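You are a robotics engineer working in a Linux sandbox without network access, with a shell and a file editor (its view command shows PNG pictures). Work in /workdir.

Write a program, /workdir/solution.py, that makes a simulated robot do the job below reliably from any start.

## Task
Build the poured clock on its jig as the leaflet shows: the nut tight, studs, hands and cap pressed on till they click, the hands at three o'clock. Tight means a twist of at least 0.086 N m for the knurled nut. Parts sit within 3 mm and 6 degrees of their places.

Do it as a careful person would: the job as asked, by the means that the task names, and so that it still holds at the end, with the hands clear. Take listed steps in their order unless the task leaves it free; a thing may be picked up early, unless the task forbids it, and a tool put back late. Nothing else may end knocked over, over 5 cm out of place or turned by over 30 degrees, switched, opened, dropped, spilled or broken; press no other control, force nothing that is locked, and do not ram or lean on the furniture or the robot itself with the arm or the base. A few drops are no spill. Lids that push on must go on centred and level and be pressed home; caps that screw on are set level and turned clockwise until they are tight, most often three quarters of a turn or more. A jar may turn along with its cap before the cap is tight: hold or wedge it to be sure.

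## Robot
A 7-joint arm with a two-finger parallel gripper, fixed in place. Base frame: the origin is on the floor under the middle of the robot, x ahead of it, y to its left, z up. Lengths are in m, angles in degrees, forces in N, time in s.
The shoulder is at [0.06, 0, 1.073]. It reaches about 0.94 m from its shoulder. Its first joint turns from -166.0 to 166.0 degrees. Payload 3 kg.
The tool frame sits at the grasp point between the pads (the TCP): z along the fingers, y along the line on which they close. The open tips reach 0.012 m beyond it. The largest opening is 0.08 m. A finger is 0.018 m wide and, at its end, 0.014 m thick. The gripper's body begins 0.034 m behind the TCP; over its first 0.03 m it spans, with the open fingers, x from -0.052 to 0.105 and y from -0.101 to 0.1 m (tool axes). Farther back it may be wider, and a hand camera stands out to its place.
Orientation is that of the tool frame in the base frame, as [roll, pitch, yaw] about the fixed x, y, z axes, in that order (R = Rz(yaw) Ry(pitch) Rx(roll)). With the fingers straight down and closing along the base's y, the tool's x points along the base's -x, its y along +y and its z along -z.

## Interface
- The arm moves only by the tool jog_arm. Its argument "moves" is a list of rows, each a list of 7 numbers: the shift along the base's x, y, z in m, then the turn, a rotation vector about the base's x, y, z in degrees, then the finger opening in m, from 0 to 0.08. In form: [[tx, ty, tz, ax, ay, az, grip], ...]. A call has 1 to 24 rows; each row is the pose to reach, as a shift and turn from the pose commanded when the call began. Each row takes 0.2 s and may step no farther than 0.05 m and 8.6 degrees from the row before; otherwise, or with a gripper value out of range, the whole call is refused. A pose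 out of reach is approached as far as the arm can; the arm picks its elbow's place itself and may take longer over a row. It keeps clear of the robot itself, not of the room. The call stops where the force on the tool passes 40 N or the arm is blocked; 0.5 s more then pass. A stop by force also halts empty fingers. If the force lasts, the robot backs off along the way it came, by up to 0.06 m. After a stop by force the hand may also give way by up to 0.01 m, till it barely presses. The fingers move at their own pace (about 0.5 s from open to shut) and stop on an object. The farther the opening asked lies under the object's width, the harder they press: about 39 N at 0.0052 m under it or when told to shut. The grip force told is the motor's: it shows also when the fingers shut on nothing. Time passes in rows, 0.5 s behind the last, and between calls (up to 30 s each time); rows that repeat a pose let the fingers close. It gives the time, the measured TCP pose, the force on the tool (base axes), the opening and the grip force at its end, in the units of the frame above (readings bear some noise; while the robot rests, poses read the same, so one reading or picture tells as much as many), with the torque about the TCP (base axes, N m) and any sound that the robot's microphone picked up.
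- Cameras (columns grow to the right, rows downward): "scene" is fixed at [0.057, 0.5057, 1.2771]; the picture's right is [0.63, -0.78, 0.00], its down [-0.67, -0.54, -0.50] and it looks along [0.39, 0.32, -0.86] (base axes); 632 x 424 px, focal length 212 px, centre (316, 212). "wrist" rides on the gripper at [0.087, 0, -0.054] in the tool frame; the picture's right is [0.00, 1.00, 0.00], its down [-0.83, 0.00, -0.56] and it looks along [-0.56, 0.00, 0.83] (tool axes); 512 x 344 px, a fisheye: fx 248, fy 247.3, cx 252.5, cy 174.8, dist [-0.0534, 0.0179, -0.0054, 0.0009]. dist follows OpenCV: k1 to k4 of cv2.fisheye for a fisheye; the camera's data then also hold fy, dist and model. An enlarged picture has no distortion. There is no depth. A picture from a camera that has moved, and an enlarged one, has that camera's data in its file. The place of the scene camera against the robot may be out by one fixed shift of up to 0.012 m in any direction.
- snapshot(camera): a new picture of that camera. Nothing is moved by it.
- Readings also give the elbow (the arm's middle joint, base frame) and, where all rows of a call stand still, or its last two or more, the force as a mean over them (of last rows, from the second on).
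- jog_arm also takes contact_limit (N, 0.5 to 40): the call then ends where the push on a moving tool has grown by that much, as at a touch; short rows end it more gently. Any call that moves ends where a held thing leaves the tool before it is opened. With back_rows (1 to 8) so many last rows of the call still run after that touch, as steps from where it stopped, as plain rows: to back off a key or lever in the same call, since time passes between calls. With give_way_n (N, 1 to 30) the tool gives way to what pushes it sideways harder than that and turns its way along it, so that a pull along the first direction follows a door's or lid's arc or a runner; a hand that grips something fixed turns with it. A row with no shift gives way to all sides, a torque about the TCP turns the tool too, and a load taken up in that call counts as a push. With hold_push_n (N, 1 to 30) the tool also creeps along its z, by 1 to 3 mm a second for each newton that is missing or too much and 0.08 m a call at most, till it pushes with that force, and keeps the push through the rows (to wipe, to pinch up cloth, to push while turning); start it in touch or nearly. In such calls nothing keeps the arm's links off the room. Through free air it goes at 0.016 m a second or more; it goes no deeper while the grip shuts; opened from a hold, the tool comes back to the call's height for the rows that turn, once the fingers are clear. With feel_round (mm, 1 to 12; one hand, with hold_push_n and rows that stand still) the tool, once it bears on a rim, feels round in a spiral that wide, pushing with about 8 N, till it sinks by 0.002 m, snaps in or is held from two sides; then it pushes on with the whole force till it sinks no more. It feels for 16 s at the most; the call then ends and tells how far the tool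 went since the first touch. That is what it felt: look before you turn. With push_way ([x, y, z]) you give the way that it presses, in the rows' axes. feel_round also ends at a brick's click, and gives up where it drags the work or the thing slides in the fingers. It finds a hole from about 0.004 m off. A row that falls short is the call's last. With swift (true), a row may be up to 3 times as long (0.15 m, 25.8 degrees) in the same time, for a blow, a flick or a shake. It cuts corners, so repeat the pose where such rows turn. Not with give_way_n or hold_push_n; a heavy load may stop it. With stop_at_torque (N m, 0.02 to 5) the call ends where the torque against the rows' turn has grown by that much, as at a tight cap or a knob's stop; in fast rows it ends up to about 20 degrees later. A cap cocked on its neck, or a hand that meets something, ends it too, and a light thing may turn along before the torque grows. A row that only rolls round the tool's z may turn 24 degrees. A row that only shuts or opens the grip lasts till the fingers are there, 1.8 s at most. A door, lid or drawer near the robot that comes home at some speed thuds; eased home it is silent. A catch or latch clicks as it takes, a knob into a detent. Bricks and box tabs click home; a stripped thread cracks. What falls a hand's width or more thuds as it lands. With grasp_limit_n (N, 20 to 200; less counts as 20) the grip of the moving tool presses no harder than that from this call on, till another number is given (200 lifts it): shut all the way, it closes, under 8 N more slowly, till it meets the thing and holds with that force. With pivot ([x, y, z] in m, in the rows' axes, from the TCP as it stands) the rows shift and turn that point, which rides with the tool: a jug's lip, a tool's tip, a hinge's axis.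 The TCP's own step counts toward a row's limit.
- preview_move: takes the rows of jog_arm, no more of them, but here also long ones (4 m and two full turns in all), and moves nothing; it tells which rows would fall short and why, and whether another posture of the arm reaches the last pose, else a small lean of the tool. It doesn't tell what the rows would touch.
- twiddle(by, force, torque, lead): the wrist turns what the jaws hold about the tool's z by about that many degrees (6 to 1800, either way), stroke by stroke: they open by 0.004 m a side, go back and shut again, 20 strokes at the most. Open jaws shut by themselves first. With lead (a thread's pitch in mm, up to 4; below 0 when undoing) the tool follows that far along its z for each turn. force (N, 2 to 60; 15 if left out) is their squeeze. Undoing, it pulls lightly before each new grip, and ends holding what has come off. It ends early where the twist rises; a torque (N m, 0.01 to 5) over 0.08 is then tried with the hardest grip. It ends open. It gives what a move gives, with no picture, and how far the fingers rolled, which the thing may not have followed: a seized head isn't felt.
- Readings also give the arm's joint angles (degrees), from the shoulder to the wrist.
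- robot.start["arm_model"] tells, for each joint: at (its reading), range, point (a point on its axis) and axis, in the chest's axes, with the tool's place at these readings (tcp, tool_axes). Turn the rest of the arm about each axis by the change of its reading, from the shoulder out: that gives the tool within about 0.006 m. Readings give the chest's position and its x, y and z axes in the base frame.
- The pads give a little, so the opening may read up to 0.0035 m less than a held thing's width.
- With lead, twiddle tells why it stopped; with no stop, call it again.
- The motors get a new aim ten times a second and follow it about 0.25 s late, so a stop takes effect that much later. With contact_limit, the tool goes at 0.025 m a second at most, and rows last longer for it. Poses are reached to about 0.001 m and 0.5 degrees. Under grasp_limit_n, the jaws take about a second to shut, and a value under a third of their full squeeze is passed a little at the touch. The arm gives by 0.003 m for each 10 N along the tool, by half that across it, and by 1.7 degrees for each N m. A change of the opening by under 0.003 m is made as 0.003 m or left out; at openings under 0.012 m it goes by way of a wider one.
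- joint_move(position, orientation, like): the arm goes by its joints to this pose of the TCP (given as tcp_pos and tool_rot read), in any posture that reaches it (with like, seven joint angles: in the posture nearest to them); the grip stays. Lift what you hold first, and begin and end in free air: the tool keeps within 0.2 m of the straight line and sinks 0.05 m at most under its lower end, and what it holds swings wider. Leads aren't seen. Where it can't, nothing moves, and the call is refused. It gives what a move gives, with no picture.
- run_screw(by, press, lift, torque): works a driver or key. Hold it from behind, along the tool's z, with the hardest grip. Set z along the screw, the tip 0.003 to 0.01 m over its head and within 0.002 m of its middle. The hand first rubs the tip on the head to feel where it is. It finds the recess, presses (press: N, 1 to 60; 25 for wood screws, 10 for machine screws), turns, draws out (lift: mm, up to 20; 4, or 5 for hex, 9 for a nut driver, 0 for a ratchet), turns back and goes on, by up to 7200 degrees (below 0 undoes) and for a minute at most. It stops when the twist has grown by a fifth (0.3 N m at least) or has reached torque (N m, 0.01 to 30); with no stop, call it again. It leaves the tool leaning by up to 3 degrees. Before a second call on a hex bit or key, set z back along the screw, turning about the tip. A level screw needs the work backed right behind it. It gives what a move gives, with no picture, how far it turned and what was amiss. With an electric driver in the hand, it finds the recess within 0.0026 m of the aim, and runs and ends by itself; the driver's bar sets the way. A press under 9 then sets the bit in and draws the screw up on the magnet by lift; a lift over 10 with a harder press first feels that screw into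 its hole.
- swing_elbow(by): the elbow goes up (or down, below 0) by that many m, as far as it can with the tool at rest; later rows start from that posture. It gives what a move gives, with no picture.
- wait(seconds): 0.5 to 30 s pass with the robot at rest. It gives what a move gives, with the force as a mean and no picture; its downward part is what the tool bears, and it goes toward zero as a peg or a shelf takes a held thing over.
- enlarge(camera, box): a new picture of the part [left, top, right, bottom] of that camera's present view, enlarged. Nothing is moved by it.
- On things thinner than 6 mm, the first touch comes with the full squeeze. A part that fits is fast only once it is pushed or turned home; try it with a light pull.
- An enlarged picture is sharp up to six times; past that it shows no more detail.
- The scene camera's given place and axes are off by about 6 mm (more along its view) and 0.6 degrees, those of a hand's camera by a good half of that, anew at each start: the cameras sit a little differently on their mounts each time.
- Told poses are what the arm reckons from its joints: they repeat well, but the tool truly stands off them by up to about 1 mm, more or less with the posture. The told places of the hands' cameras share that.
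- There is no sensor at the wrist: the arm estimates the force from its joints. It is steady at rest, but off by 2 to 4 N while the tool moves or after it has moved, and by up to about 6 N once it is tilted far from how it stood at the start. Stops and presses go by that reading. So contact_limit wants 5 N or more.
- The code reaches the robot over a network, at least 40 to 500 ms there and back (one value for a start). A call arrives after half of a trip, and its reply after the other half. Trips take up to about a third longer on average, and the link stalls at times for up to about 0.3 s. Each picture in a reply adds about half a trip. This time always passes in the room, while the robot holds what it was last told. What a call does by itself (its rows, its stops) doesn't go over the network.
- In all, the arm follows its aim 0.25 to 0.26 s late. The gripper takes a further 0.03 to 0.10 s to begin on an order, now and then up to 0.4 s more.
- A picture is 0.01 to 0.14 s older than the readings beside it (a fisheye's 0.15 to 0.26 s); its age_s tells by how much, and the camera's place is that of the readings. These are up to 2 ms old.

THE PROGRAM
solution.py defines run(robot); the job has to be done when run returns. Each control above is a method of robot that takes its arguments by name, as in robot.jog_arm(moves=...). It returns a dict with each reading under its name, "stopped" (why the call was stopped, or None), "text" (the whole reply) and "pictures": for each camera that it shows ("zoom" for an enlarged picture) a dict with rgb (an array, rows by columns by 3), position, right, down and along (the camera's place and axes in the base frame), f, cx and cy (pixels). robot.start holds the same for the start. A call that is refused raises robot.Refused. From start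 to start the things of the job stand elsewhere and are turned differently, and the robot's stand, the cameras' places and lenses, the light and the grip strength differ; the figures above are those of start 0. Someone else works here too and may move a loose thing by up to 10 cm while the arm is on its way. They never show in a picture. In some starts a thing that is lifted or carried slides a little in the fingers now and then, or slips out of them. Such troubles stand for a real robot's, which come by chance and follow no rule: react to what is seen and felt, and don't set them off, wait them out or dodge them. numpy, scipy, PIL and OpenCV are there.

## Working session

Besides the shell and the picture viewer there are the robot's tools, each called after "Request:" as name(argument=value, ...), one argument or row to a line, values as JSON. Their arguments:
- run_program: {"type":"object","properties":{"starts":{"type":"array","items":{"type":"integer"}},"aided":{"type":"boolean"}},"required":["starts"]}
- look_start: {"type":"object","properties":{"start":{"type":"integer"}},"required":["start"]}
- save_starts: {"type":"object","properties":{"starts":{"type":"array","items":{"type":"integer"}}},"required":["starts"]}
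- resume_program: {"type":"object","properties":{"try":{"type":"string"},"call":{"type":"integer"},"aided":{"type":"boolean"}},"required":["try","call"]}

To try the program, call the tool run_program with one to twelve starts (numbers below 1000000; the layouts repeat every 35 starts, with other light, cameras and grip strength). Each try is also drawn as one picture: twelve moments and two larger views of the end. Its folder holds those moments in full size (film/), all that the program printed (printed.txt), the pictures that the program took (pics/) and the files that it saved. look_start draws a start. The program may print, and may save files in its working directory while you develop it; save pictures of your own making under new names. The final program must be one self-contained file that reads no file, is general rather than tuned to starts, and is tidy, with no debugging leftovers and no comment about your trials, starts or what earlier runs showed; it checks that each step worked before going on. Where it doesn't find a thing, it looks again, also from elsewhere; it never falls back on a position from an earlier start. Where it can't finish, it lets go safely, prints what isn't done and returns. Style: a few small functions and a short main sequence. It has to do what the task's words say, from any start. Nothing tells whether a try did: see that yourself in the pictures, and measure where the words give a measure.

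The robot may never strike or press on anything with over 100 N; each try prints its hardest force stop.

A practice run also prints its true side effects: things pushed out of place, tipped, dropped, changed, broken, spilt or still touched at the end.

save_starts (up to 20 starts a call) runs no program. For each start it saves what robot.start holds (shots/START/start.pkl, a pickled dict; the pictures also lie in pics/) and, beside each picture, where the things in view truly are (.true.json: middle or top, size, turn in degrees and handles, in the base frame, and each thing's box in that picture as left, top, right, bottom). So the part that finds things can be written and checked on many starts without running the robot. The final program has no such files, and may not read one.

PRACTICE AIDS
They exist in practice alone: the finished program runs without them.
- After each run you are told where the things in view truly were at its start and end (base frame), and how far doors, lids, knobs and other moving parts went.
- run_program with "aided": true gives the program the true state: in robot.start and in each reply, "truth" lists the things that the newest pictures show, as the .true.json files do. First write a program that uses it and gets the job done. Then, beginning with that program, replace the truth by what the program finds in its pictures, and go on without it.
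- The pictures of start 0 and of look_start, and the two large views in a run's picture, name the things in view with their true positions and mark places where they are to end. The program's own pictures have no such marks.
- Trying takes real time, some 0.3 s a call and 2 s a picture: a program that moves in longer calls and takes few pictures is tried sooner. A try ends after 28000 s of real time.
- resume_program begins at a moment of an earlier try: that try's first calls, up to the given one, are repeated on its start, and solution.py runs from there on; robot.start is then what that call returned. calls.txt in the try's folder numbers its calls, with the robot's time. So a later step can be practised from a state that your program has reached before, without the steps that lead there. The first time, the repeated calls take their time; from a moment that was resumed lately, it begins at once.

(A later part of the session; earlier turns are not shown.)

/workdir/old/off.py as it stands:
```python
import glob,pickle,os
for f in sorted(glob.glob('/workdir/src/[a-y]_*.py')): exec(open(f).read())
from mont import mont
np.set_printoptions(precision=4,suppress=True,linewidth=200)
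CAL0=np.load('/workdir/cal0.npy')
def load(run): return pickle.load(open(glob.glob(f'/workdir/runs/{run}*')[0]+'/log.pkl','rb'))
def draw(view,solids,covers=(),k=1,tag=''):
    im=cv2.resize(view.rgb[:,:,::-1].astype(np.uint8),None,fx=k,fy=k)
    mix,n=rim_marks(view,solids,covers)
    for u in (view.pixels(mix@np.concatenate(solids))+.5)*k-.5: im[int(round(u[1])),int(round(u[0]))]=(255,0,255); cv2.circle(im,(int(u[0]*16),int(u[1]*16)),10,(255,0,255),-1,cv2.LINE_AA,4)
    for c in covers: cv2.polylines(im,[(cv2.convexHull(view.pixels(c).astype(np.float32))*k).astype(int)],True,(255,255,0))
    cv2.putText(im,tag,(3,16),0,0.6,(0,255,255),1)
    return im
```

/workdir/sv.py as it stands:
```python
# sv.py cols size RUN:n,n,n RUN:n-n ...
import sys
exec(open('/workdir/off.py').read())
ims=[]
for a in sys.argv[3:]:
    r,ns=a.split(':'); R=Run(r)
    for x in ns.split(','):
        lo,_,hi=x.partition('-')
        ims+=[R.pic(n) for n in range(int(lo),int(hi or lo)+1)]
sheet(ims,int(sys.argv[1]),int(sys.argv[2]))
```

Request:
run_program(
  starts=[0,5,9,14],
  aided=true,
)

```text
start 0: the program ran to its end; ended at 648 s after 259 calls; force stops 0; side effects: none; picture: runs/027_start0/film.png
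truly, at the start (base frame, m): clock movement middle [0.196, 0.361, 0.769], turned 120.0 degrees; heart clock face middle [0.145, 0.674, 0.776], turned -61.0 degrees; rubber washer middle [0.422, 0.179, 0.758], turned 131.0 degrees; brass washer middle [0.461, 0.133, 0.758], turned 131.0 degrees; gold hour stud middle [0.373, 0.443, 0.752], turned -68.0 degrees; gold hour stud middle [0.424, 0.426, 0.748], turned -3.0 degrees; gold hour stud middle [0.381, 0.284, 0.755], turned 138.0 degrees; gold hour stud middle [0.406, 0.261, 0.755], turned 138.0 degrees; white hour stud middle [0.411, 0.461, 0.748], turned 143.0 degrees; white hour stud middle [0.379, 0.33, 0.755], turned 138.0 degrees; white hour stud middle [0.403, 0.308, 0.755], turned 138.0 degrees; white hour stud middle [0.428, 0.286, 0.755], turned 138.0 degrees; white hour stud middle [0.516, 0.438, 0.748], turned -48.0 degrees; white hour stud middle [0.505, 0.496, 0.748], turned -2.0 degrees; white hour stud middle [0.557, 0.446, 0.748], turned 76.0 degrees; white hour stud middle [0.45, 0.311, 0.755], turned 138.0 degrees
truly, at the end (base frame, m): clock movement middle [0.314, 0.527, 0.787], turned -45.0 degrees; heart clock face middle [0.303, 0.515, 0.781], turned -46.0 degrees; gold hour stud middle [0.357, 0.306, 0.755], turned -173.0 degrees; gold hour stud middle [0.355, 0.353, 0.755], turned -2.0 degrees; gold hour stud middle [0.382, 0.283, 0.755], turned 140.0 degrees; gold hour stud middle [0.406, 0.262, 0.755], turned 138.0 degrees; white hour stud middle [0.332, 0.329, 0.755], turned 67.0 degrees; white hour stud middle [0.379, 0.33, 0.755], turned 138.0 degrees; white hour stud middle [0.404, 0.308, 0.755], turned 138.0 degrees; white hour stud middle [0.428, 0.286, 0.755], turned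 138.0 degrees; white hour stud middle [0.516, 0.438, 0.748], turned -48.0 degrees; white hour stud middle [0.505, 0.496, 0.748], turned -2.0 degrees; white hour stud middle [0.557, 0.446, 0.748], turned 76.0 degrees; white hour stud middle [0.45, 0.311, 0.755], turned 138.0 degrees; knurled nut middle [0.307, 0.52, 0.793], turned 165.0 degrees; hour hand middle [0.505, 0.235, 0.76], turned -49.0 degrees
0.11   0.762] yaw -30 lean 0 shift 0 w 0.0218 clear [195. 188. 148. 165. 141.] over -329
[236 470]   fit take nut [83, 84, 85] [0.4595 0.2105 0.7616] yaw 0.5 tilt 0.3 q 0.93 moved [ 0.  -0.1 -0.5] 0.6 
[236 470]   fit take nut [85] [0.4595 0.2104 0.7616] yaw 0.5 tilt 0.3 q 1.00 moved [-0. -0. -0.] 0.1 
[241 481]   fit look_at_held nut [86] [0.307  0.519  0.8344] yaw 30.0 tilt 0.7 q 0.83 moved [ 0.1 -0.3 -0.2] 0.7 
[241 481]   held [ 0.5897 -0.2895  9.1225] w 0.0199 aim-pose [ 0.2318 -0.3015  0.3244] [43, 27, 21, 122, -17, 35, 31]
[243 486]   lowered: tool-goal [0.0219 0.1851 0.2843] F [-0.5, 0.4, -0.3]
[246 530]    # twiddle [0.3079, 0.5182, 0.8005] F [-1.2, 0.1, 0.0] w 0.0339  {'fingers rolled': 720.0, 'strokes': 5}
[249 577]    # twiddle [0.3071, 0.5182, 0.7996] F [0.0, 1.0, 0.0] w 0.0339  {'fingers rolled': 720.0, 'strokes': 5}
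[250 579]    # jog_arm [0.3067, 0.5192, 0.8005] F [-0.1, -1.5, -0.5] w 0.0339  {'out of reach, approached as far as the arm can': 'row 5 (row 5: joint 7 at its end (1 is at the shoulder); short by 0.0 m and 10.0 degrees)'}
[252 601]    # twiddle [0.3071, 0.5186, 0.8005] F [-0.2, -1.4, -0.1] w 0.0211 the arm has no room for the strokes {'fingers rolled': 0.0, 'strokes': 3}
[253 602]    # jog_arm [0.3071, 0.5186, 0.8005] F [-0.2, -1.5, 0.0] w 0.0218  {'out of reach, approached as far as the arm can': 'row 1 (row 1: joint 7 at its end (1 is at the shoulder); short by 0.0 m and 7.0 degrees)'}
[254 622]    # twiddle [0.3071, 0.5186, 0.8005] F [-0.2, -1.6, 0.0] w 0.0211 the arm has no room for the strokes {'fingers rolled': 0.0, 'strokes': 3}
[255 624]    # jog_arm [0.3071, 0.5186, 0.8005] F [-0.3, -1.7, -0.1] w 0.0218  {'out of reach, approached as far as the arm can': 'row 1 (row 1: joint 7 at its end (1 is at the shoulder); short by 0.0 m and 7.0 degrees)'}
[256 644]    # twiddle [0.307, 0.5186, 0.8005] F [-0.8, -1.6, 0.1] w 0.0211 the arm has no room for the strokes {'fingers rolled': 0.0, 'strokes': 3}
[258 646]    # jog_arm [0.3068, 0.519, 0.8501] F [-0.3, -0.2, -0.7] w 0.0211  {'out of reach, approached as far as the arm can': 'row 1 (row 1: joint 7 at its end (1 is at the shoulder); short by 0.002 m and 7.0 degrees)'}
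Stopped at the nut: the arm did not get where it was sent. Not done: the nut, the stud at 12, the stud at 3, the stud at 6, the stud at 9, the stud at 1, the stud at 2, the stud at 4, the stud at 5, the stud at 7, the stud at 8, the stud at 10, the stud at 11, the hour hand, the minute hand, the cap
[259 648] end

start 5: the program ran to its end; ended at 440 s after 237 calls; force stops 0; side effects: none; picture: runs/027_start5/film.png
truly, at the start (base frame, m): clock movement middle [0.192, 0.476, 0.769], turned 17.0 degrees; heart clock face middle [0.063, 0.765, 0.776], turned -48.0 degrees; rubber washer middle [0.42, 0.262, 0.758], turned 126.0 degrees; brass washer middle [0.455, 0.214, 0.758], turned 126.0 degrees; gold hour stud middle [0.379, 0.471, 0.755], turned 131.0 degrees; gold hour stud middle [0.401, 0.447, 0.755], turned 131.0 degrees; gold hour stud middle [0.423, 0.422, 0.755], turned 131.0 degrees; gold hour stud middle [0.444, 0.397, 0.755], turned 131.0 degrees; white hour stud middle [0.405, 0.665, 0.748], turned -121.0 degrees; white hour stud middle [0.483, 0.536, 0.748], turned 45.0 degrees; white hour stud middle [0.522, 0.518, 0.748], turned -63.0 degrees; white hour stud middle [0.545, 0.491, 0.748], turned 66.0 degrees; white hour stud middle [0.474, 0.615, 0.748], turned -6.0 degrees; white hour stud middle [0.453, 0.637, 0.748], turned -139.0 degrees; white hour stud middle [0.523, 0.572, 0.748], turned 167.0 degrees; knurled nut middle [0.46, 0.292, 0.761], turned 126.0 degrees
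truly, at the end (base frame, m): clock movement middle [0.315, 0.597, 0.787], turned -45.0 degrees; heart clock face middle [0.303, 0.585, 0.785], turned -46.0 degrees; rubber washer middle [0.308, 0.59, 0.775], turned 141.0 degrees; gold hour stud middle [0.401, 0.447, 0.755], turned 131.0 degrees; white hour stud middle [0.483, 0.536, 0.748], turned 45.0 degrees; white hour stud middle [0.474, 0.615, 0.748], turned -6.0 degrees; white hour stud middle [0.523, 0.572, 0.748], turned 167.0 degrees; stud rack middle [0.437, 0.456, 0.747], turned -49.0 degrees; clock leaflet middle [0.522, 0.758, 0.873], turned -45.0 degrees; face rest middle [0.066, 0.766, 0.756], turned -43.0 degrees; parts board middle [0.505, 0.288, 0.75], turned -54.0 degrees
0.3  2.1 -0.1] 0.1 
[161 290]   fit examine white stud(lying) [65, 66] [0.3714 0.5163 0.7423] yaw 151.4 tilt 0.1 q 0.39 moved [-0.5  0.3 -0.7] 1.4 
[161 290] == put_washer rubber washer
[179 320]   fit examine rubber washer [74, 75] [0.4607 0.2945 0.7424] yaw -0.0 tilt 0.0 q 0.12 moved [-0.3  0.7 -0.6] 0.0 
[197 341]   fit examine rubber washer [83, 84] [0.4196 0.2624 0.7579] yaw 0.1 tilt 0.3 q 1.00 moved [ 2.1  0.4 -5.1] 0.4 | true [ 0.4 -0.4  0.1] yaw 126.0 tilt 0 z [0.757, 0.76]
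[197 341]   grip at [ 0.312 -0.152  0.758] yaw -15 lean 0 shift 0 w 0.028 clear [200. 186. 130. 207. 142.] over -334
[199 345]   fit take rubber washer [83, 84, 85] [0.4197 0.2624 0.7582] yaw 0.4 tilt 0.4 q 1.00 moved [ 0.1 -0.   0.3] 0.6 | true [ 0.3 -0.4 -0.2] yaw 126.0 tilt 0 z [0.757, 0.76]
[199 345]   fit take rubber washer [85] [0.4197 0.2624 0.7583] yaw 0.4 tilt 0.4 q 1.00 moved [-0.  -0.   0.1] 0.0 | true [ 0.3 -0.4 -0.3] yaw 126.0 tilt 0 z [0.757, 0.76]
[204 356]   fit look_at_held rubber washer [86] [0.3078 0.591  0.8329] yaw 14.8 tilt 1.2 q 0.99 moved [ 0.3 -0.2  0.5] 1.3 | true [0.2 0.  0.1] yaw 141.0 tilt 1 z [0.831, 0.835]
[204 356]   held [ 0.3905 -0.3756  8.4122] w 0.0274 aim-pose [ 0.1679 -0.2854  0.0558] [48, 36, 20, 106, -18, 41, 34]
[206 361]   lowered: tool-goal [ 0.0227 -0.1088  0.0831] F [-0.8, 1.3, 1.1]
[211 369]    # jog_arm [0.3076, 0.5911, 0.7895] F [0.2, -0.8, 1.3] w 0.0123 stopped in row 9: touch; the commanded pose now lies on the row's line 
[211 369]   touch 0.5
[211 369] == lay_face
[216 382]   fit find_face face [88] [0.0676 0.7691 0.7792] yaw -47.5 tilt 0.0 q 0.96 moved [ 1.4  1.3 -0.8] 2.5 | true [-4.6 -4.1 -3.2] yaw -48.0 tilt 0 z [0.772, 0.78]
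[218 384]   fit ring_pose face [89] [0.0679 0.7689 0.7801] yaw -47.6 tilt 0.2 q 1.00 moved [ 0.3 -0.2  0.1] 0.2 | true [-4.9 -3.9 -4.1] yaw -48.0 tilt 0 z [0.772, 0.78]
[227 412]   fit face_in_hand face [90, 91] [0.2483 0.5333 0.8611] yaw -45.6 tilt 10.2 q 0.89 moved [-1.7 -0.2  0.7] 0.6 
[236 438]   fit ring_pose face [92, 93] [0.3075 0.5893 0.7887] yaw -46.1 tilt 3.0 q 1.00 moved [0.8 0.4 0.7] 3.0 | true [-4.5 -4.3 -3.7] yaw -46.0 tilt 3 z [0.776, 0.795]
Stopped at the face: the face does not lie on the jig as it should. Not done: the face, the brass washer, the nut, the stud at 12, the stud at 3, the stud at 6, the stud at 9, the stud at 1, the stud at 2, the stud at 4, the stud at 5, the stud at 7, the stud at 8, the stud at 10, the stud at 11, the hour hand, the minute hand, the cap
[237 440] end

start 9: the program ran to its end; ended at 477 s after 213 calls; force stops 0; side effects: none; picture: runs/027_start9/film.png
truly, at the start (base frame, m): clock movement middle [0.147, 0.443, 0.769], turned 146.0 degrees; heart clock face middle [0.112, 0.683, 0.776], turned -43.0 degrees; rubber washer middle [0.435, 0.231, 0.758], turned 136.0 degrees; brass washer middle [0.478, 0.189, 0.758], turned 136.0 degrees; gold hour stud middle [0.399, 0.493, 0.748], turned -77.0 degrees; gold hour stud middle [0.304, 0.361, 0.755], turned 100.0 degrees; gold hour stud middle [0.309, 0.328, 0.755], turned 100.0 degrees; gold hour stud middle [0.315, 0.296, 0.755], turned 100.0 degrees; white hour stud middle [0.436, 0.518, 0.748], turned -143.0 degrees; white hour stud middle [0.45, 0.552, 0.748], turned -102.0 degrees; white hour stud middle [0.505, 0.435, 0.748], turned -125.0 degrees; white hour stud middle [0.44, 0.428, 0.748], turned 67.0 degrees; white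 hour stud middle [0.444, 0.591, 0.748], turned 131.0 degrees; white hour stud middle [0.369, 0.372, 0.755], turned 100.0 degrees; white hour stud middle [0.375, 0.339, 0.755], turned 100.0 degrees; white hour stud middle [0.551, 0.49, 0.748], turned 51.0 degrees
truly, at the end (base frame, m): clock movement middle [0.279, 0.562, 0.787], turned -45.0 degrees; heart clock face middle [0.268, 0.55, 0.781], turned -45.0 degrees; brass washer middle [0.272, 0.555, 0.786], turned 172.0 degrees; gold hour stud middle [0.347, 0.302, 0.755], turned -91.0 degrees; gold hour stud middle [0.304, 0.361, 0.755], turned 100.0 degrees; gold hour stud middle [0.309, 0.328, 0.755], turned 100.0 degrees; gold hour stud middle [0.315, 0.296, 0.755], turned 100.0 degrees; white hour stud middle [0.436, 0.518, 0.748], turned -143.0 degrees; white hour stud middle [0.45, 0.552, 0.748], turned -102.0 degrees; white hour stud middle [0.505, 0.435, 0.748], turned -125.0 degrees; white hour stud middle [0.44, 0.428, 0.748], turned 67.0 degrees; white hour stud middle [0.444, 0.591, 0.748], turned 131.0 degrees; white hour stud middle [0.551, 0.49, 0.748], turned 51.0 degrees; knurled nut middle [0.272, 0.555, 0.796], turned -179.0 degrees; hour hand middle [0.512, 0.295, 0.76], turned -44.0 degrees; minute hand middle [0.584, 0.293, 0.76], turned -44.0 degrees
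7 0.2669 0.7608] yaw -0.2 tilt 0.4 q 1.00 moved [-0.4 -0.1  0.3] 0.1 
[196 342]   fit look_at_held nut [72] [0.2725 0.556  0.8352] yaw 45.3 tilt 1.0 q 0.97 moved [-0.2 -0.3  0.2] 1.1 
[196 342]   held [0.6127 0.0603 8.975 ] w 0.0204 aim-pose [-0.4138 -0.7891 -0.0365] [45, 30, 24, 117, -20, 37, 22]
[198 346]   lowered: tool-goal [0.3656 0.4259 0.3365] F [0.0, 1.7, 2.5]
[201 390]    # twiddle [0.2719, 0.5542, 0.7991] F [1.1, 2.4, 0.3] w 0.0332  {'fingers rolled': 720.0, 'strokes': 5}
[202 392]    # jog_arm [0.2725, 0.554, 0.7994] F [2.6, 0.6, -0.3] w 0.0332  {'out of reach, approached as far as the arm can': 'row 4 (row 4: joint 7 at its end (1 is at the shoulder); short by 0.0 m and 3.0 degrees)'}
[204 413]    # twiddle [0.2716, 0.5557, 0.7997] F [0.0, 0.1, 0.2] w 0.0212 the arm has no room for the strokes {'fingers rolled': 0.0, 'strokes': 3}
[205 414]    # jog_arm [0.2716, 0.5557, 0.7997] F [-0.1, 0.1, 0.2] w 0.0212  {'out of reach, approached as far as the arm can': 'row 1 (row 1: joint 7 at its end (1 is at the shoulder); short by 0.0 m and 7.0 degrees)'}
[206 433]    # twiddle [0.2717, 0.5557, 0.7997] F [-0.2, 0.1, 0.3] w 0.0212 the arm has no room for the strokes {'fingers rolled': 0.0, 'strokes': 3}
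[207 435]    # jog_arm [0.2717, 0.5557, 0.7996] F [-0.1, 0.1, 0.3] w 0.0216  {'out of reach, approached as far as the arm can': 'row 1 (row 1: joint 7 at its end (1 is at the shoulder); short by 0.0 m and 7.0 degrees)'}
[208 454]    # twiddle [0.2717, 0.5557, 0.7996] F [0.2, 0.1, 0.2] w 0.0212 the arm has no room for the strokes {'fingers rolled': 0.0, 'strokes': 3}
[209 455]    # jog_arm [0.2718, 0.5557, 0.7996] F [0.0, 0.2, 0.4] w 0.0212  {'out of reach, approached as far as the arm can': 'row 1 (row 1: joint 7 at its end (1 is at the shoulder); short by 0.0 m and 7.0 degrees)'}
[210 473]    # twiddle [0.2719, 0.5557, 0.7996] F [-0.1, 0.1, 0.3] w 0.0212 the arm has no room for the strokes {'fingers rolled': 0.0, 'strokes': 3}
[212 476]    # jog_arm [0.2716, 0.5555, 0.8496] F [0.6, 0.7, -0.7] w 0.0212  {'out of reach, approached as far as the arm can': 'row 1 (row 1: joint 7 at its end (1 is at the shoulder); short by 0.002 m and 7.0 degrees)'}
Stopped at the nut: the arm did not get where it was sent. Not done: the nut, the stud at 12, the stud at 3, the stud at 6, the stud at 9, the stud at 1, the stud at 2, the stud at 4, the stud at 5, the stud at 7, the stud at 8, the stud at 10, the stud at 11, the hour hand, the minute hand, the cap
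[213 477] end

start 14: the program ran to its end; ended at 535 s after 214 calls; force stops 0; side effects: none; picture: runs/027_start14/film.png
truly, at the start (base frame, m): clock movement middle [0.118, 0.392, 0.769], turned 76.0 degrees; heart clock face middle [0.072, 0.693, 0.776], turned -45.0 degrees; rubber washer middle [0.473, 0.228, 0.758], turned 136.0 degrees; brass washer middle [0.516, 0.186, 0.758], turned 136.0 degrees; gold hour stud middle [0.362, 0.355, 0.755], turned 136.0 degrees; gold hour stud middle [0.416, 0.521, 0.748], turned 50.0 degrees; gold hour stud middle [0.41, 0.309, 0.755], turned 136.0 degrees; gold hour stud middle [0.434, 0.286, 0.755], turned 136.0 degrees; white hour stud middle [0.385, 0.378, 0.755], turned 136.0 degrees; white hour stud middle [0.462, 0.438, 0.748], turned 56.0 degrees; white hour stud middle [0.433, 0.333, 0.755], turned 136.0 degrees; white hour stud middle [0.457, 0.31, 0.755], turned 136.0 degrees; white hour stud middle [0.435, 0.492, 0.748], turned 160.0 degrees; knurled nut middle [0.507, 0.264, 0.761], turned 136.0 degrees; hour hand middle [0.55, 0.292, 0.76], turned -44.0 degrees; minute hand middle [0.623, 0.289, 0.76], turned -44.0 degrees
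truly, at the end (base frame, m): clock movement middle [0.279, 0.492, 0.787], turned -45.0 degrees; heart clock face middle [0.268, 0.48, 0.781], turned -46.0 degrees; brass washer middle [0.272, 0.484, 0.786], turned 180.0 degrees; gold hour stud middle [0.361, 0.355, 0.755], turned 131.0 degrees; gold hour stud middle [0.386, 0.332, 0.755], turned 3.0 degrees; gold hour stud middle [0.41, 0.308, 0.755], turned 140.0 degrees; gold hour stud middle [0.433, 0.286, 0.755], turned 136.0 degrees; white hour stud middle [0.385, 0.378, 0.755], turned 136.0 degrees; white hour stud middle [0.462, 0.438, 0.748], turned 56.0 degrees; white hour stud middle [0.433, 0.333, 0.755], turned 136.0 degrees; white hour stud middle [0.456, 0.31, 0.755], turned 136.0 degrees; white hour stud middle [0.435, 0.492, 0.748], turned 160.0 degrees; white hour stud middle [0.504, 0.402, 0.748], turned -7.0 degrees; white hour stud middle [0.558, 0.383, 0.748], turned -149.0 degrees; white hour stud middle [0.53, 0.369, 0.748], turned -135.0 degrees; knurled nut middle [0.272, 0.485, 0.795], turned 178.0 degrees
9  {'fingers rolled': 720.0, 'strokes': 5}
[202 461]    # jog_arm [0.2712, 0.4839, 0.8005] F [-0.8, -1.0, -1.4] w 0.0319  {'out of reach, approached as far as the arm can': 'row 5 (row 5: joint 7 at its end (1 is at the shoulder); short by 0.0 m and 7.0 degrees)'}
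[204 480]    # twiddle [0.2719, 0.4836, 0.8008] F [-3.5, 1.6, -0.9] w 0.0211 the arm has no room for the strokes {'fingers rolled': 0.0, 'strokes': 3}
[205 481]    # jog_arm [0.2719, 0.4836, 0.8008] F [-3.5, 1.6, -0.8] w 0.0216  {'out of reach, approached as far as the arm can': 'row 1 (row 1: joint 7 at its end (1 is at the shoulder); short by 0.0 m and 7.0 degrees)'}
[206 496]    # twiddle [0.272, 0.4836, 0.8008] F [-3.1, 1.5, -0.8] w 0.0211 the arm has no room for the strokes {'fingers rolled': 0.0, 'strokes': 3}
[207 498]    # jog_arm [0.272, 0.4836, 0.8008] F [-3.4, 1.5, -0.8] w 0.0216  {'out of reach, approached as far as the arm can': 'row 1 (row 1: joint 7 at its end (1 is at the shoulder); short by 0.0 m and 7.0 degrees)'}
[208 513]    # twiddle [0.2721, 0.4836, 0.8008] F [-3.5, 1.6, -0.7] w 0.0211 the arm has no room for the strokes {'fingers rolled': 0.0, 'strokes': 3}
[209 514]    # jog_arm [0.2721, 0.4836, 0.8008] F [-3.5, 1.6, -0.7] w 0.0216  {'out of reach, approached as far as the arm can': 'row 1 (row 1: joint 7 at its end (1 is at the shoulder); short by 0.0 m and 7.0 degrees)'}
[210 529]    # twiddle [0.2722, 0.4836, 0.8008] F [-3.0, 1.5, -0.8] w 0.0211 the arm has no room for the strokes {'fingers rolled': 0.0, 'strokes': 3}
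[211 531]    # jog_arm [0.2718, 0.4838, 0.8063] F [-1.5, 1.0, -0.3] w 0.0215  {'out of reach, approached as far as the arm can': "row 1 (row 1: the arm would meet the robot's body; short by 0.011 m and 0.0 degrees)"}
[212 532]    # jog_arm [0.2718, 0.4838, 0.8063] F [-1.7, 1.1, -0.4] w 0.0215  {'out of reach, approached as far as the arm can': 'row 1 (row 1: joint 7 at its end (1 is at the shoulder); short by 0.003 m and 7.0 degrees)'}
Stopped at the nut: the arm did not get where it was sent. Not done: the nut, the stud at 12, the stud at 3, the stud at 6, the stud at 9, the stud at 1, the stud at 2, the stud at 4, the stud at 5, the stud at 7, the stud at 8, the stud at 10, the stud at 11, the hour hand, the minute hand, the cap
[214 535]    # jog_arm [0.2719, 0.484, 0.807] F [-1.7, 1.3, -0.7] w 0.0295  {'out of reach, approached as far as the arm can': "row 1 (row 1: the arm would meet the robot's body; short by 0.014 m and 0.0 degrees)"}
[214 535] end
```

```bash
cd /workdir; cat > lg.sh <<'EOF'
#!/bin/sh
# condensed log
grep -v "fit take .* \[[0-9]*\] \|fit ring_pose\|fit free_rack" runs/$1*/printed.txt | sed -e 's/yaw -\?[0-9.]* tilt/tilt/; s/moved \[[^]]*\] [0-9.]*//; s/; the commanded pose now lies.*//; s/  */ /g' | cut -c1-${2:-150}
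EOF
chmod +x lg.sh; ./lg.sh 027_start0 | head -75; ./lg.sh 027_start14 | grep -v "fit take\|held\|grip at" | head -40
```

```text
[0 0] == look_round
[15 24] leaflet [[-0.5132 0.1964 0.74 ]
 [ 0.4855 0.144 0.74 ]]
[19 34] fit find_face face [9] [0.1521 0.6772 0.777 ] tilt 0.0 q 0.95 | true [-7.1 -3.2 -1. ] yaw -61.0 tilt 0 z [0.772, 0.78]
[31 54] mount [-1.0578 -0.6336 -2.2809] 0.47203984487833023
[35 68] fit measure_jig nest [16, 17] [0.3076 0.5191 0.7626] tilt 0.0 q 0.97 
[35 68] == seat_movement
[41 86] fit examine movement [19, 20] [0.2048 0.365 0.7574] tilt 0.3 q 0.97 | true [-8.8 -4. 11.6] yaw 120.0 tilt 0 z [0.74, 0.798]
[41 86] grip at [ 0.037 -0.182 0.757] yaw 150 lean 0 shift 0 w 0.008 clear [57. 52. 27. 28. 84.] over -386
[43 94] fit take movement [19, 20, 21] [0.2043 0.3651 0.758 ] tilt 0.1 q 0.96 | true [-8.3 -4.1 11. ] yaw 120.0 tilt 0 z [0.74, 0.798]
[49 108] fit look_at_held movement [22] [0.3081 0.5192 0.7959] tilt 0.4 q 0.78 | true [ 6.9 7.8 11.1] yaw -45.0 tilt 0 z [0.778, 0.837]
[49 108] held [-0.7198 -0.3389 14.9772] w 0.0066 aim-pose [ 0.1057 -0.0366 -0.1438] [46, 30, 17, 121, -17, 31, 46]
[51 113] lowered: tool-goal [0.1364 0.0439 1.5252] F [-0.6, -1.1, 2.9]
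[57 120] fit seat_movement spindle [23, 24] [0.3072 0.5189 0.7738] tilt 0.0 q 0.90 
[57 120] == clear_studs
[63 128] fit examine white stud [26, 27] [0.4107 0.4604 0.7518] tilt 0.1 q 0.97 | true [ 0.3 0.6 -3.8] yaw 143.0 tilt 0 z [0.74, 0.756]
[63 128] fit examine white stud(lying) [26, 27] [0.4093 0.4575 0.7532] tilt 0.0 q 0.40 | true [ 1.7 3.5 -5.2] yaw 143.0 tilt 0 z [0.74, 0.756]
[69 137] grip at [0.114 0.032 0.752] yaw 60 lean 0 shift 0 w 0.012 clear [ 7. 12. 22. 29. 46.] over -203
[71 142] fit take white stud [26, 27, 31] [0.4111 0.4607 0.7515] tilt 0.3 q 0.81 | true [-0.1 0.3 -3.5] yaw 143.0 tilt 0 z [0.74, 0.756]
[76 154] fit look_at_held white stud [32] [0.3324 0.3271 0.7811] tilt 0.1 q 0.85 | true [ 0.6 0.9 -4.1] yaw 68.0 tilt 0 z [0.769, 0.785]
[76 154] held [ 0.3494 -0.2095 9.1389] w 0.0109 aim-pose [-0.2599 -0.2981 0.3516] [32, 17, 14, 150, -17, 14, 32]
[78 158] lowered: tool-goal [0.0792 0.065 0.3597] F [-1.1, -0.2, -0.6]
[86 170] fit examine gold stud [34, 35] [0.3723 0.4425 0.756 ] tilt 0.2 q 1.00 | true [ 0.7 0.5 -4. ] yaw -68.0 tilt 0 z [0.744, 0.76]
[86 170] fit examine gold stud(lying) [34, 35] [0.3728 0.4398 0.7577] tilt 0.0 q 0.31 | true [ 0.2 3.2 -5.7] yaw -68.0 tilt 0 z [0.744, 0.76]
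[92 179] grip at [ 0.1 -0.008 0.756] yaw 90 lean 0 shift 0 w 0.015 clear [ 6. 11. 26. 33. 50.] over -241
[94 186] fit take gold stud [34, 35, 39] [0.3725 0.4429 0.7555] tilt 0.2 q 0.74 | true [ 0.5 0.1 -3.5] yaw -68.0 tilt 0 z [0.744, 0.76]
[99 198] fit look_at_held gold stud [40] [0.3569 0.3044 0.7808] tilt 0.1 q 0.75 | true [ 0.1 0.6 -3.8] yaw -173.0 tilt 2 z [0.769, 0.786]
[99 198] held [ 0.2021 -0.5094 10.8984] w 0.0133 aim-pose [-0.4661 0.0049 0.1179] [25, 17, 17, 150, -19, 14, 29]
[101 202] lowered: tool-goal [0.2027 0.5651 0.3989] F [-0.5, -0.6, -0.8]
[109 214] fit examine gold stud [42, 43] [0.4234 0.4253 0.7528] tilt 0.2 q 0.78 | true [ 0.6 0.7 -4.8] yaw -3.0 tilt 0 z [0.74, 0.756]
[109 214] fit examine gold stud(lying) [42, 43] [0.4243 0.4233 0.7536] tilt 0.0 q 0.29 | true [-0.3 2.7 -5.6] yaw -3.0 tilt 0 z [0.74, 0.756]
[115 223] grip at [0.148 0.016 0.753] yaw -15 lean 0 shift 0 w 0.015 clear [30. 19. 23. 45. 47.] over -223
[117 227] fit take gold stud [42, 43, 47] [0.4233 0.4249 0.7521] tilt 0.3 q 0.84 | true [ 0.7 1.1 -4.1] yaw -3.0 tilt 0 z [0.74, 0.756]
[122 237] fit look_at_held gold stud [48] [0.3538 0.3512 0.78 ] tilt 0.1 q 0.82 | true [ 0.2 0.8 -4. ] yaw -2.0 tilt 0 z [0.768, 0.784]
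[122 237] held [ 0.5369 -0.2436 10.304 ] w 0.0137 aim-pose [0.289 0.1291 0.3859] [26, 21, 20, 143, -24, 18, 38]
[124 242] lowered: tool-goal [0.3012 0.1415 0.3974] F [0.0, -0.5, 0.9]
[132 253] fit examine white stud [50, 51] [0.3813 0.4511 0.7446] tilt 0.1 q 0.37 
[132 253] fit examine white stud(lying) [50, 51] [0.3818 0.4555 0.7431] tilt 0.0 q 0.29 
[136 260] fit examine white stud [52, 53] [0.382 0.4518 0.7422] tilt 0.0 q 0.33 
[136 260] fit examine white stud(lying) [52, 53] [0.3799 0.4495 0.7436] tilt 0.1 q 0.40 
[140 268] fit examine white stud [54, 55] [0.2459 0.5897 0.739 ] tilt 0.0 q 0.30 
[140 268] fit examine white stud(lying) [54, 55] [0.2449 0.5939 0.7412] tilt 0.1 q 0.30 
[146 278] fit examine white stud [57, 58] [0.3824 0.4518 0.7418] tilt 0.0 q 0.44 
[146 278] fit examine white stud(lying) [57, 58] [0.3817 0.4555 0.7429] tilt 0.0 q 0.35 
[150 284] fit examine white stud [59, 60] [0.3822 0.4517 0.7419] tilt 0.0 q 0.35 
[150 284] fit examine white stud(lying) [59, 60] [0.3813 0.4551 0.7433] tilt 0.0 q 0.35 
[150 284] == put_washer rubber washer
[156 295] fit examine rubber washer [62, 63] [0.4216 0.178 0.7592] tilt 0.3 q 1.00 | true [ 0.4 1. -1.2] yaw 131.0 tilt 0 z [0.757, 0.76]
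[156 295] grip at [ 0.322 -0.159 0.759] yaw -30 lean 0 shift 0 w 0.028 clear [203. 189. 133. 202. 145.] over -375
[158 300] fit take rubber washer [62, 63, 64] [0.4217 0.1779 0.7589] tilt 0.5 q 0.99 | true [ 0.3 1.1 -0.9] yaw 131.0 tilt 0 z [0.757, 0.76]
[160 306] # jog_arm [0.4216, 0.1784, 0.7682] F [-0.8, 0.5, 1.8] w 0.0254 stopped in row 3: the held thing left the tool; the commanded pose is 
put_washer: it slipped out of the fingers
[162 309] == put_washer rubber washer
[168 317] fit examine rubber washer [66, 67] [0.4218 0.1782 0.759 ] tilt 0.9 q 1.00 | true [ 0.2 0.8 -1. ] yaw 131.0 tilt 0 z [0.757, 0.76]
[168 317] grip at [ 0.322 -0.159 0.759] yaw -30 lean 0 shift 0 w 0.028 clear [203. 189. 133. 201. 145.] over -375
[170 322] fit take rubber washer [66, 67, 68] [0.4218 0.1781 0.7592] tilt 0.9 q 1.00 | true [ 0.2 0.9 -1.2] yaw 131.0 tilt 0 z [0.757, 0.76]
[175 333] fit look_at_held rubber washer [69] [0.3072 0.519 0.8324] tilt 0.4 q 0.88 | true [-0.2 -0. -0.4] yaw 176.0 tilt 0 z [0.831, 0.834]
[175 333] held [-0.6455 -0.2481 9.8015] w 0.0261 aim-pose [ 0.2279 -0.0932 -0.294 ] [31, 30, 34, 121, -27, 37, 23]
[177 338] lowered: tool-goal [0.0777 0.253 0.1029] F [-0.2, 0.2, 0.8]
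[182 346] # jog_arm [0.3069, 0.5195, 0.789] F [-0.9, 0.8, 0.4] w 0.0121 stopped in row 8: touch
[182 346] touch 0.0
[182 346] == lay_face
[187 358] fit find_face face [71] [0.1506 0.6765 0.779 ] tilt 0.0 q 0.95 | true [-5.6 -2.5 -3. ] yaw -61.0 tilt 0 z [0.772, 0.78]
[198 389] fit face_in_hand face [73, 74] [0.247 0.4613 0.8605] tilt 10.0 q 0.87 
[207 415] == put_washer brass washer
[213 426] fit examine brass washer [78, 79] [0.461 0.1328 0.7576] tilt 0.5 q 1.00 | true [0. 0.2 0.4] yaw 131.0 tilt 0 z [0.757, 0.759]
[213 426] grip at [ 0.382 -0.163 0.758] yaw -45 lean 0 shift 0 w 0.02 clear [217. 209. 153. 197. 161.] over -356
[215 431] fit take brass washer [78, 79, 80] [0.4609 0.1327 0.7578] tilt 1.1 q 1.00 | true [0.1 0.3 0.2] yaw 131.0 tilt 0 z [0.757, 0.759]
[220 442] fit look_at_held brass washer [81] [0.3072 0.5191 0.8327] tilt 0.4 q 0.96 | true [-0.2 0.9 0.3] yaw 176.0 tilt 0 z [0.832, 0.833]
[220 442] held [ 0.0852 -0.2653 9.3845] w 0.0191 aim-pose [ 0.1924 -0.2926 -0.4438] [42, 27, 22, 122, -18, 34, 32]
[222 447] lowered: tool-goal [-0.0902 0.0077 0.2159] F [-0.1, -0.1, 0.2]
[227 455] # jog_arm [0.307, 0.5194, 0.7984] F [-2.4, 0.0, 1.1] w 0.0121 stopped in row 9: touch
[227 455] touch -0.2
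[227 455] == screw_nut
[234 466] fit examine nut [83, 84] [0.4594 0.2106 0.7621] tilt 0.2 q 0.95 
[0 0] == look_round
[15 23] leaflet [[-0.5176 0.1238 0.74 ]
 [ 0.4786 0.211 0.74 ]]
[19 34] fit find_face face [9] [0.076 0.6972 0.7784] tilt 0.0 q 0.93 | true [-4. -4.2 -2.4] yaw -45.0 tilt 0 z [0.772, 0.78]
[31 54] mount [0.1246 0.038 0.6484] 0.18165795155558548
[35 68] fit measure_jig nest [16, 17] [0.2725 0.4838 0.7622] tilt 0.0 q 0.95 
[35 68] == seat_movement
[41 87] fit examine movement [19, 20] [0.1282 0.3895 0.757 ] tilt 0.5 q 0.99 | true [-10.2 2.5 12. ] yaw 76.0 tilt 0 z [0.74, 0.798]
[50 112] # jog_arm [0.2722, 0.4835, 0.7951] F [-1.8, 2.1, 1.4] w 0.0066 stopped in row 6: touch
[52 122] lowered: tool-goal [0.2 0.5 0.5455] F [-1.7, 2.1, -1.1]
[58 129] fit seat_movement spindle [23, 24] [0.2723 0.4832 0.7744] tilt 0.0 q 0.97 
[58 129] == clear_studs
[64 138] fit examine gold stud [26, 27] [0.416 0.52 0.7508] tilt 0.2 q 1.00 | true [-0. 1. -2.8] yaw 50.0 tilt 0 z [0.74, 0.756]
[64 138] fit examine gold stud(lying) [26, 27] [0.4165 0.5173 0.7528] tilt 0.1 q 0.35 | true [-0.5 3.7 -4.8] yaw 50.0 tilt 0 z [0.74, 0.756]
[79 167] lowered: tool-goal [0.28 0.5505 0.4827] F [-3.0, 0.0, 0.3]
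[87 179] fit examine white stud [34, 35] [0.3432 0.4163 0.7501] tilt 0.0 q 0.38 
[87 179] fit examine white stud(lying) [34, 35] [0.3473 0.4177 0.747 ] tilt 0.1 q 0.24 
[91 186] fit examine white stud [36, 37] [0.2052 0.5543 0.7506] tilt 0.1 q 0.39 
[91 186] fit examine white stud(lying) [36, 37] [0.2094 0.5584 0.7422] tilt 0.1 q 0.31 
[95 193] fit examine white stud [38, 39] [0.2043 0.5526 0.7538] tilt 0.0 q 0.36 
[95 193] fit examine white stud(lying) [38, 39] [0.2093 0.5583 0.7424] tilt 0.1 q 0.32 
[99 200] fit examine white stud [40, 41] [0.3413 0.4153 0.7542] tilt 0.0 q 0.31 
[99 200] fit examine white stud(lying) [40, 41] [0.336 0.4097 0.7422] tilt 0.1 q 0.32 
[105 211] fit examine white stud [43, 44] [0.2053 0.5583 0.742 ] tilt 0.0 q 0.33 
[105 211] fit examine white stud(lying) [43, 44] [0.2091 0.5583 0.7425] tilt 0.1 q 0.31 
[109 218] fit examine white stud [45, 46] [0.2037 0.5521 0.7552] tilt 0.0 q 0.34 
[109 218] fit examine white stud(lying) [45, 46] [0.209 0.5582 0.7427] tilt 0.1 q 0.30 
[113 224] fit examine white stud [47, 48] [0.3399 0.4098 0.7432] tilt 0.1 q 0.35 
[113 224] fit examine white stud(lying) [47, 48] [0.3361 0.4098 0.7425] tilt 0.1 q 0.35 
[117 231] fit examine white stud [49, 50] [0.3394 0.4093 0.7423] tilt 0.0 q 0.30 
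[117 231] fit examine white stud(lying) [49, 50] [0.336 0.4097 0.7421] tilt 0.1 q 0.33 
[117 231] == put_washer rubber washer
[123 243] fit examine rubber washer [52, 53] [0.4726 0.2277 0.7583] tilt 1.1 q 1.00 | true [ 0.4 0.3 -0.3] yaw 136.0 tilt 0 z [0.757, 0.76]
[132 264] lowered: tool-goal [-0.087 0.3241 0.0925] F [-2.3, 0.6, -1.4]
[137 272] # jog_arm [0.2728, 0.4832, 0.7887] F [-2.4, 0.8, -0.5] w 0.0116 stopped in row 8: touch
[137 272] touch -0.3
[137 272] == lay_face
[142 285] fit find_face face [57] [0.0766 0.6972 0.7778] tilt 0.0 q 0.93 | true [-4.6 -4.2 -1.8] yaw -45.0 tilt 0 z [0.772, 0.78]
[153 316] fit face_in_hand face [59, 60] [0.2133 0.425 0.8607] tilt 10.1 q 0.85 
[162 342] == put_washer brass washer
```

```bash
cd /workdir && ./lg.sh 027_start5 | grep -v "fit take" | head -48; python3 sv.py 4 450 027_start5:90,91,92,93
```

```text
[0 0] == look_round
[15 22] leaflet [[-0.4827 0.1759 0.74 ]
 [ 0.5173 0.1759 0.74 ]]
[19 32] fit find_face face [9] [0.0665 0.772 0.7766] tilt 0.0 q 0.96 | true [-3.5 -7. -0.6] yaw -48.0 tilt 0 z [0.772, 0.78]
[31 52] mount [-2.0496 -0.8222 -3.3581] 0.20996135785629547
[35 66] fit measure_jig nest [16, 17] [0.3074 0.5905 0.7629] tilt 0.0 q 0.98 
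[35 66] == seat_movement
[41 84] fit examine movement [19, 20] [0.1953 0.467 0.7566] tilt 0.6 q 0.99 | true [-3.3 9. 12.4] yaw 17.0 tilt 0 z [0.74, 0.798]
[41 84] grip at [ 0.008 -0.167 0.757] yaw 62 lean 0 shift 0 w 0.008 clear [21. 20. 19. 30. 84.] over -296
[48 100] fit look_at_held movement [22] [0.3073 0.5908 0.7955] tilt 0.2 q 0.84 | true [ 6.7 7.2 11.5] yaw -45.0 tilt 0 z [0.778, 0.837]
[48 100] held [ 0.3663 -0.2523 15.1776] w 0.0067 aim-pose [ 0.1534 -0.382 0.1086] [55, 38, 13, 106, -14, 38, 31]
[50 104] lowered: tool-goal [0.5989 0.6954 1.4229] F [0.4, -0.9, 2.2]
[56 111] fit seat_movement spindle [23, 24] [0.3077 0.5909 0.7743] tilt 0.0 q 0.91 
[56 111] == clear_studs
[62 119] fit examine white stud [26, 27] [0.4052 0.6655 0.7512] tilt 0.3 q 1.00 | true [-0.2 -0.5 -3.2] yaw -121.0 tilt 0 z [0.74, 0.756]
[62 119] fit examine white stud(lying) [26, 27] [0.404 0.6634 0.75 ] tilt 0.0 q 0.43 | true [ 1. 1.6 -2. ] yaw -121.0 tilt 0 z [0.74, 0.756]
[68 128] grip at [0.016 0.122 0.751] yaw 0 lean 0 shift 0 w 0.012 clear [23. 20. 26. 8. 50.] over -35
[75 144] fit look_at_held white stud [32] [0.4693 0.418 0.7806] tilt 0.2 q 0.81 | true [-0.3 0. -3.6] yaw -135.0 tilt 0 z [0.769, 0.785]
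[75 144] held [ 0.1428 -0.2567 10.1788] w 0.0109 aim-pose [0.128 0.2365 0.0351] [37, 33, 8, 118, -9, 29, 22]
[77 148] lowered: tool-goal [ 0.3325 0.2702 -0.3789] F [0.8, 0.8, 2.8]
[85 159] fit examine white stud [34, 35] [0.453 0.6367 0.7516] tilt 0.1 q 1.00 | true [ 0. 0.3 -3.6] yaw -139.0 tilt 0 z [0.74, 0.756]
[85 159] fit examine white stud(lying) [34, 35] [0.4539 0.6386 0.7528] tilt 0.1 q 0.49 | true [-0.9 -1.6 -4.8] yaw -139.0 tilt 0 z [0.74, 0.756]
[91 168] grip at [0.07 0.136 0.752] yaw 30 lean 0 shift 5 w 0.012 clear [ 6. 15. 4. 13. 15.] over -32
[98 184] fit look_at_held white stud [40] [0.4474 0.443 0.7805] tilt 0.0 q 0.68 | true [-0.4 0. -3.5] yaw 175.0 tilt 0 z [0.769, 0.786]
[98 184] held [ 4.9904 -0.2675 10.0362] w 0.0109 aim-pose [0.216 0.1668 0.26 ] [39, 34, 9, 117, -11, 30, 26]
[100 188] lowered: tool-goal [-0.057 0.2637 0.0517] F [-0.4, 0.5, 1.8]
[108 199] fit examine gold stud [42, 43] [0.3796 0.4717 0.7582] tilt 0.3 q 1.00 | true [-0.6 -0.7 -3.2] yaw 131.0 tilt 0 z [0.747, 0.763]
[108 199] fit examine gold stud(lying) [42, 43] [0.3785 0.4699 0.7585] tilt 0.0 q 0.40 | true [ 0.5 1.1 -3.5] yaw 131.0 tilt 0 z [0.747, 0.763]
[114 208] grip at [ 0.135 -0.033 0.758] yaw 45 lean 0 shift 0 w 0.015 clear [10. 15. 16. 35. 57.] over -213
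[121 224] fit look_at_held gold stud [48] [0.4258 0.4677 0.7802] tilt 0.2 q 0.76 | true [ 0.2 0.3 -3.2] yaw 86.0 tilt 0 z [0.769, 0.785]
[121 224] held [-0.0874 -0.3315 10.4923] w 0.0134 aim-pose [0.2968 0.1616 0.2723] [38, 35, 13, 116, -15, 30, 17]
[123 228] lowered: tool-goal [ 0.0631 -0.0248 0.3068] F [-0.3, 0.9, 0.2]
[131 240] fit examine white stud [50, 51] [0.2396 0.6592 0.7546] tilt 0.1 q 0.44 
[131 240] fit examine white stud(lying) [50, 51] [0.2441 0.6648 0.7429] tilt 0.0 q 0.31 
[135 247] fit examine white stud [52, 53] [0.375 0.5163 0.743 ] tilt 0.0 q 0.35 
[135 247] fit examine white stud(lying) [52, 53] [0.3713 0.5165 0.7423] tilt 0.0 q 0.36 
[139 254] fit examine white stud [54, 55] [0.2389 0.6585 0.755 ] tilt 0.0 q 0.39 
[139 254] fit examine white stud(lying) [54, 55] [0.2442 0.6647 0.7425] tilt 0.1 q 0.30 
[143 261] fit examine white stud [56, 57] [0.3744 0.5159 0.7433] tilt 0.0 q 0.37 
[143 261] fit examine white stud(lying) [56, 57] [0.3723 0.5174 0.7429] tilt 0.1 q 0.43 
[149 271] fit examine white stud [59, 60] [0.2403 0.6652 0.7413] tilt 0.0 q 0.39 
[149 271] fit examine white stud(lying) [59, 60] [0.2443 0.6649 0.7423] tilt 0.1 q 0.31 
[153 278] fit examine white stud [61, 62] [0.2405 0.6653 0.7417] tilt 0.0 q 0.36 
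[153 278] fit examine white stud(lying) [61, 62] [0.2443 0.6649 0.7428] tilt 0.0 q 0.30 
[157 284] fit examine white stud [63, 64] [0.3768 0.5226 0.7536] tilt 0.0 q 0.44 
[157 284] fit examine white stud(lying) [63, 64] [0.3807 0.5262 0.7453] tilt 0.1 q 0.31 
[161 290] fit examine white stud [65, 66] [0.3752 0.5163 0.7429] tilt 0.1 q 0.37 
[161 290] fit examine white stud(lying) [65, 66] [0.3714 0.5163 0.7423] tilt 0.1 q 0.39 
```

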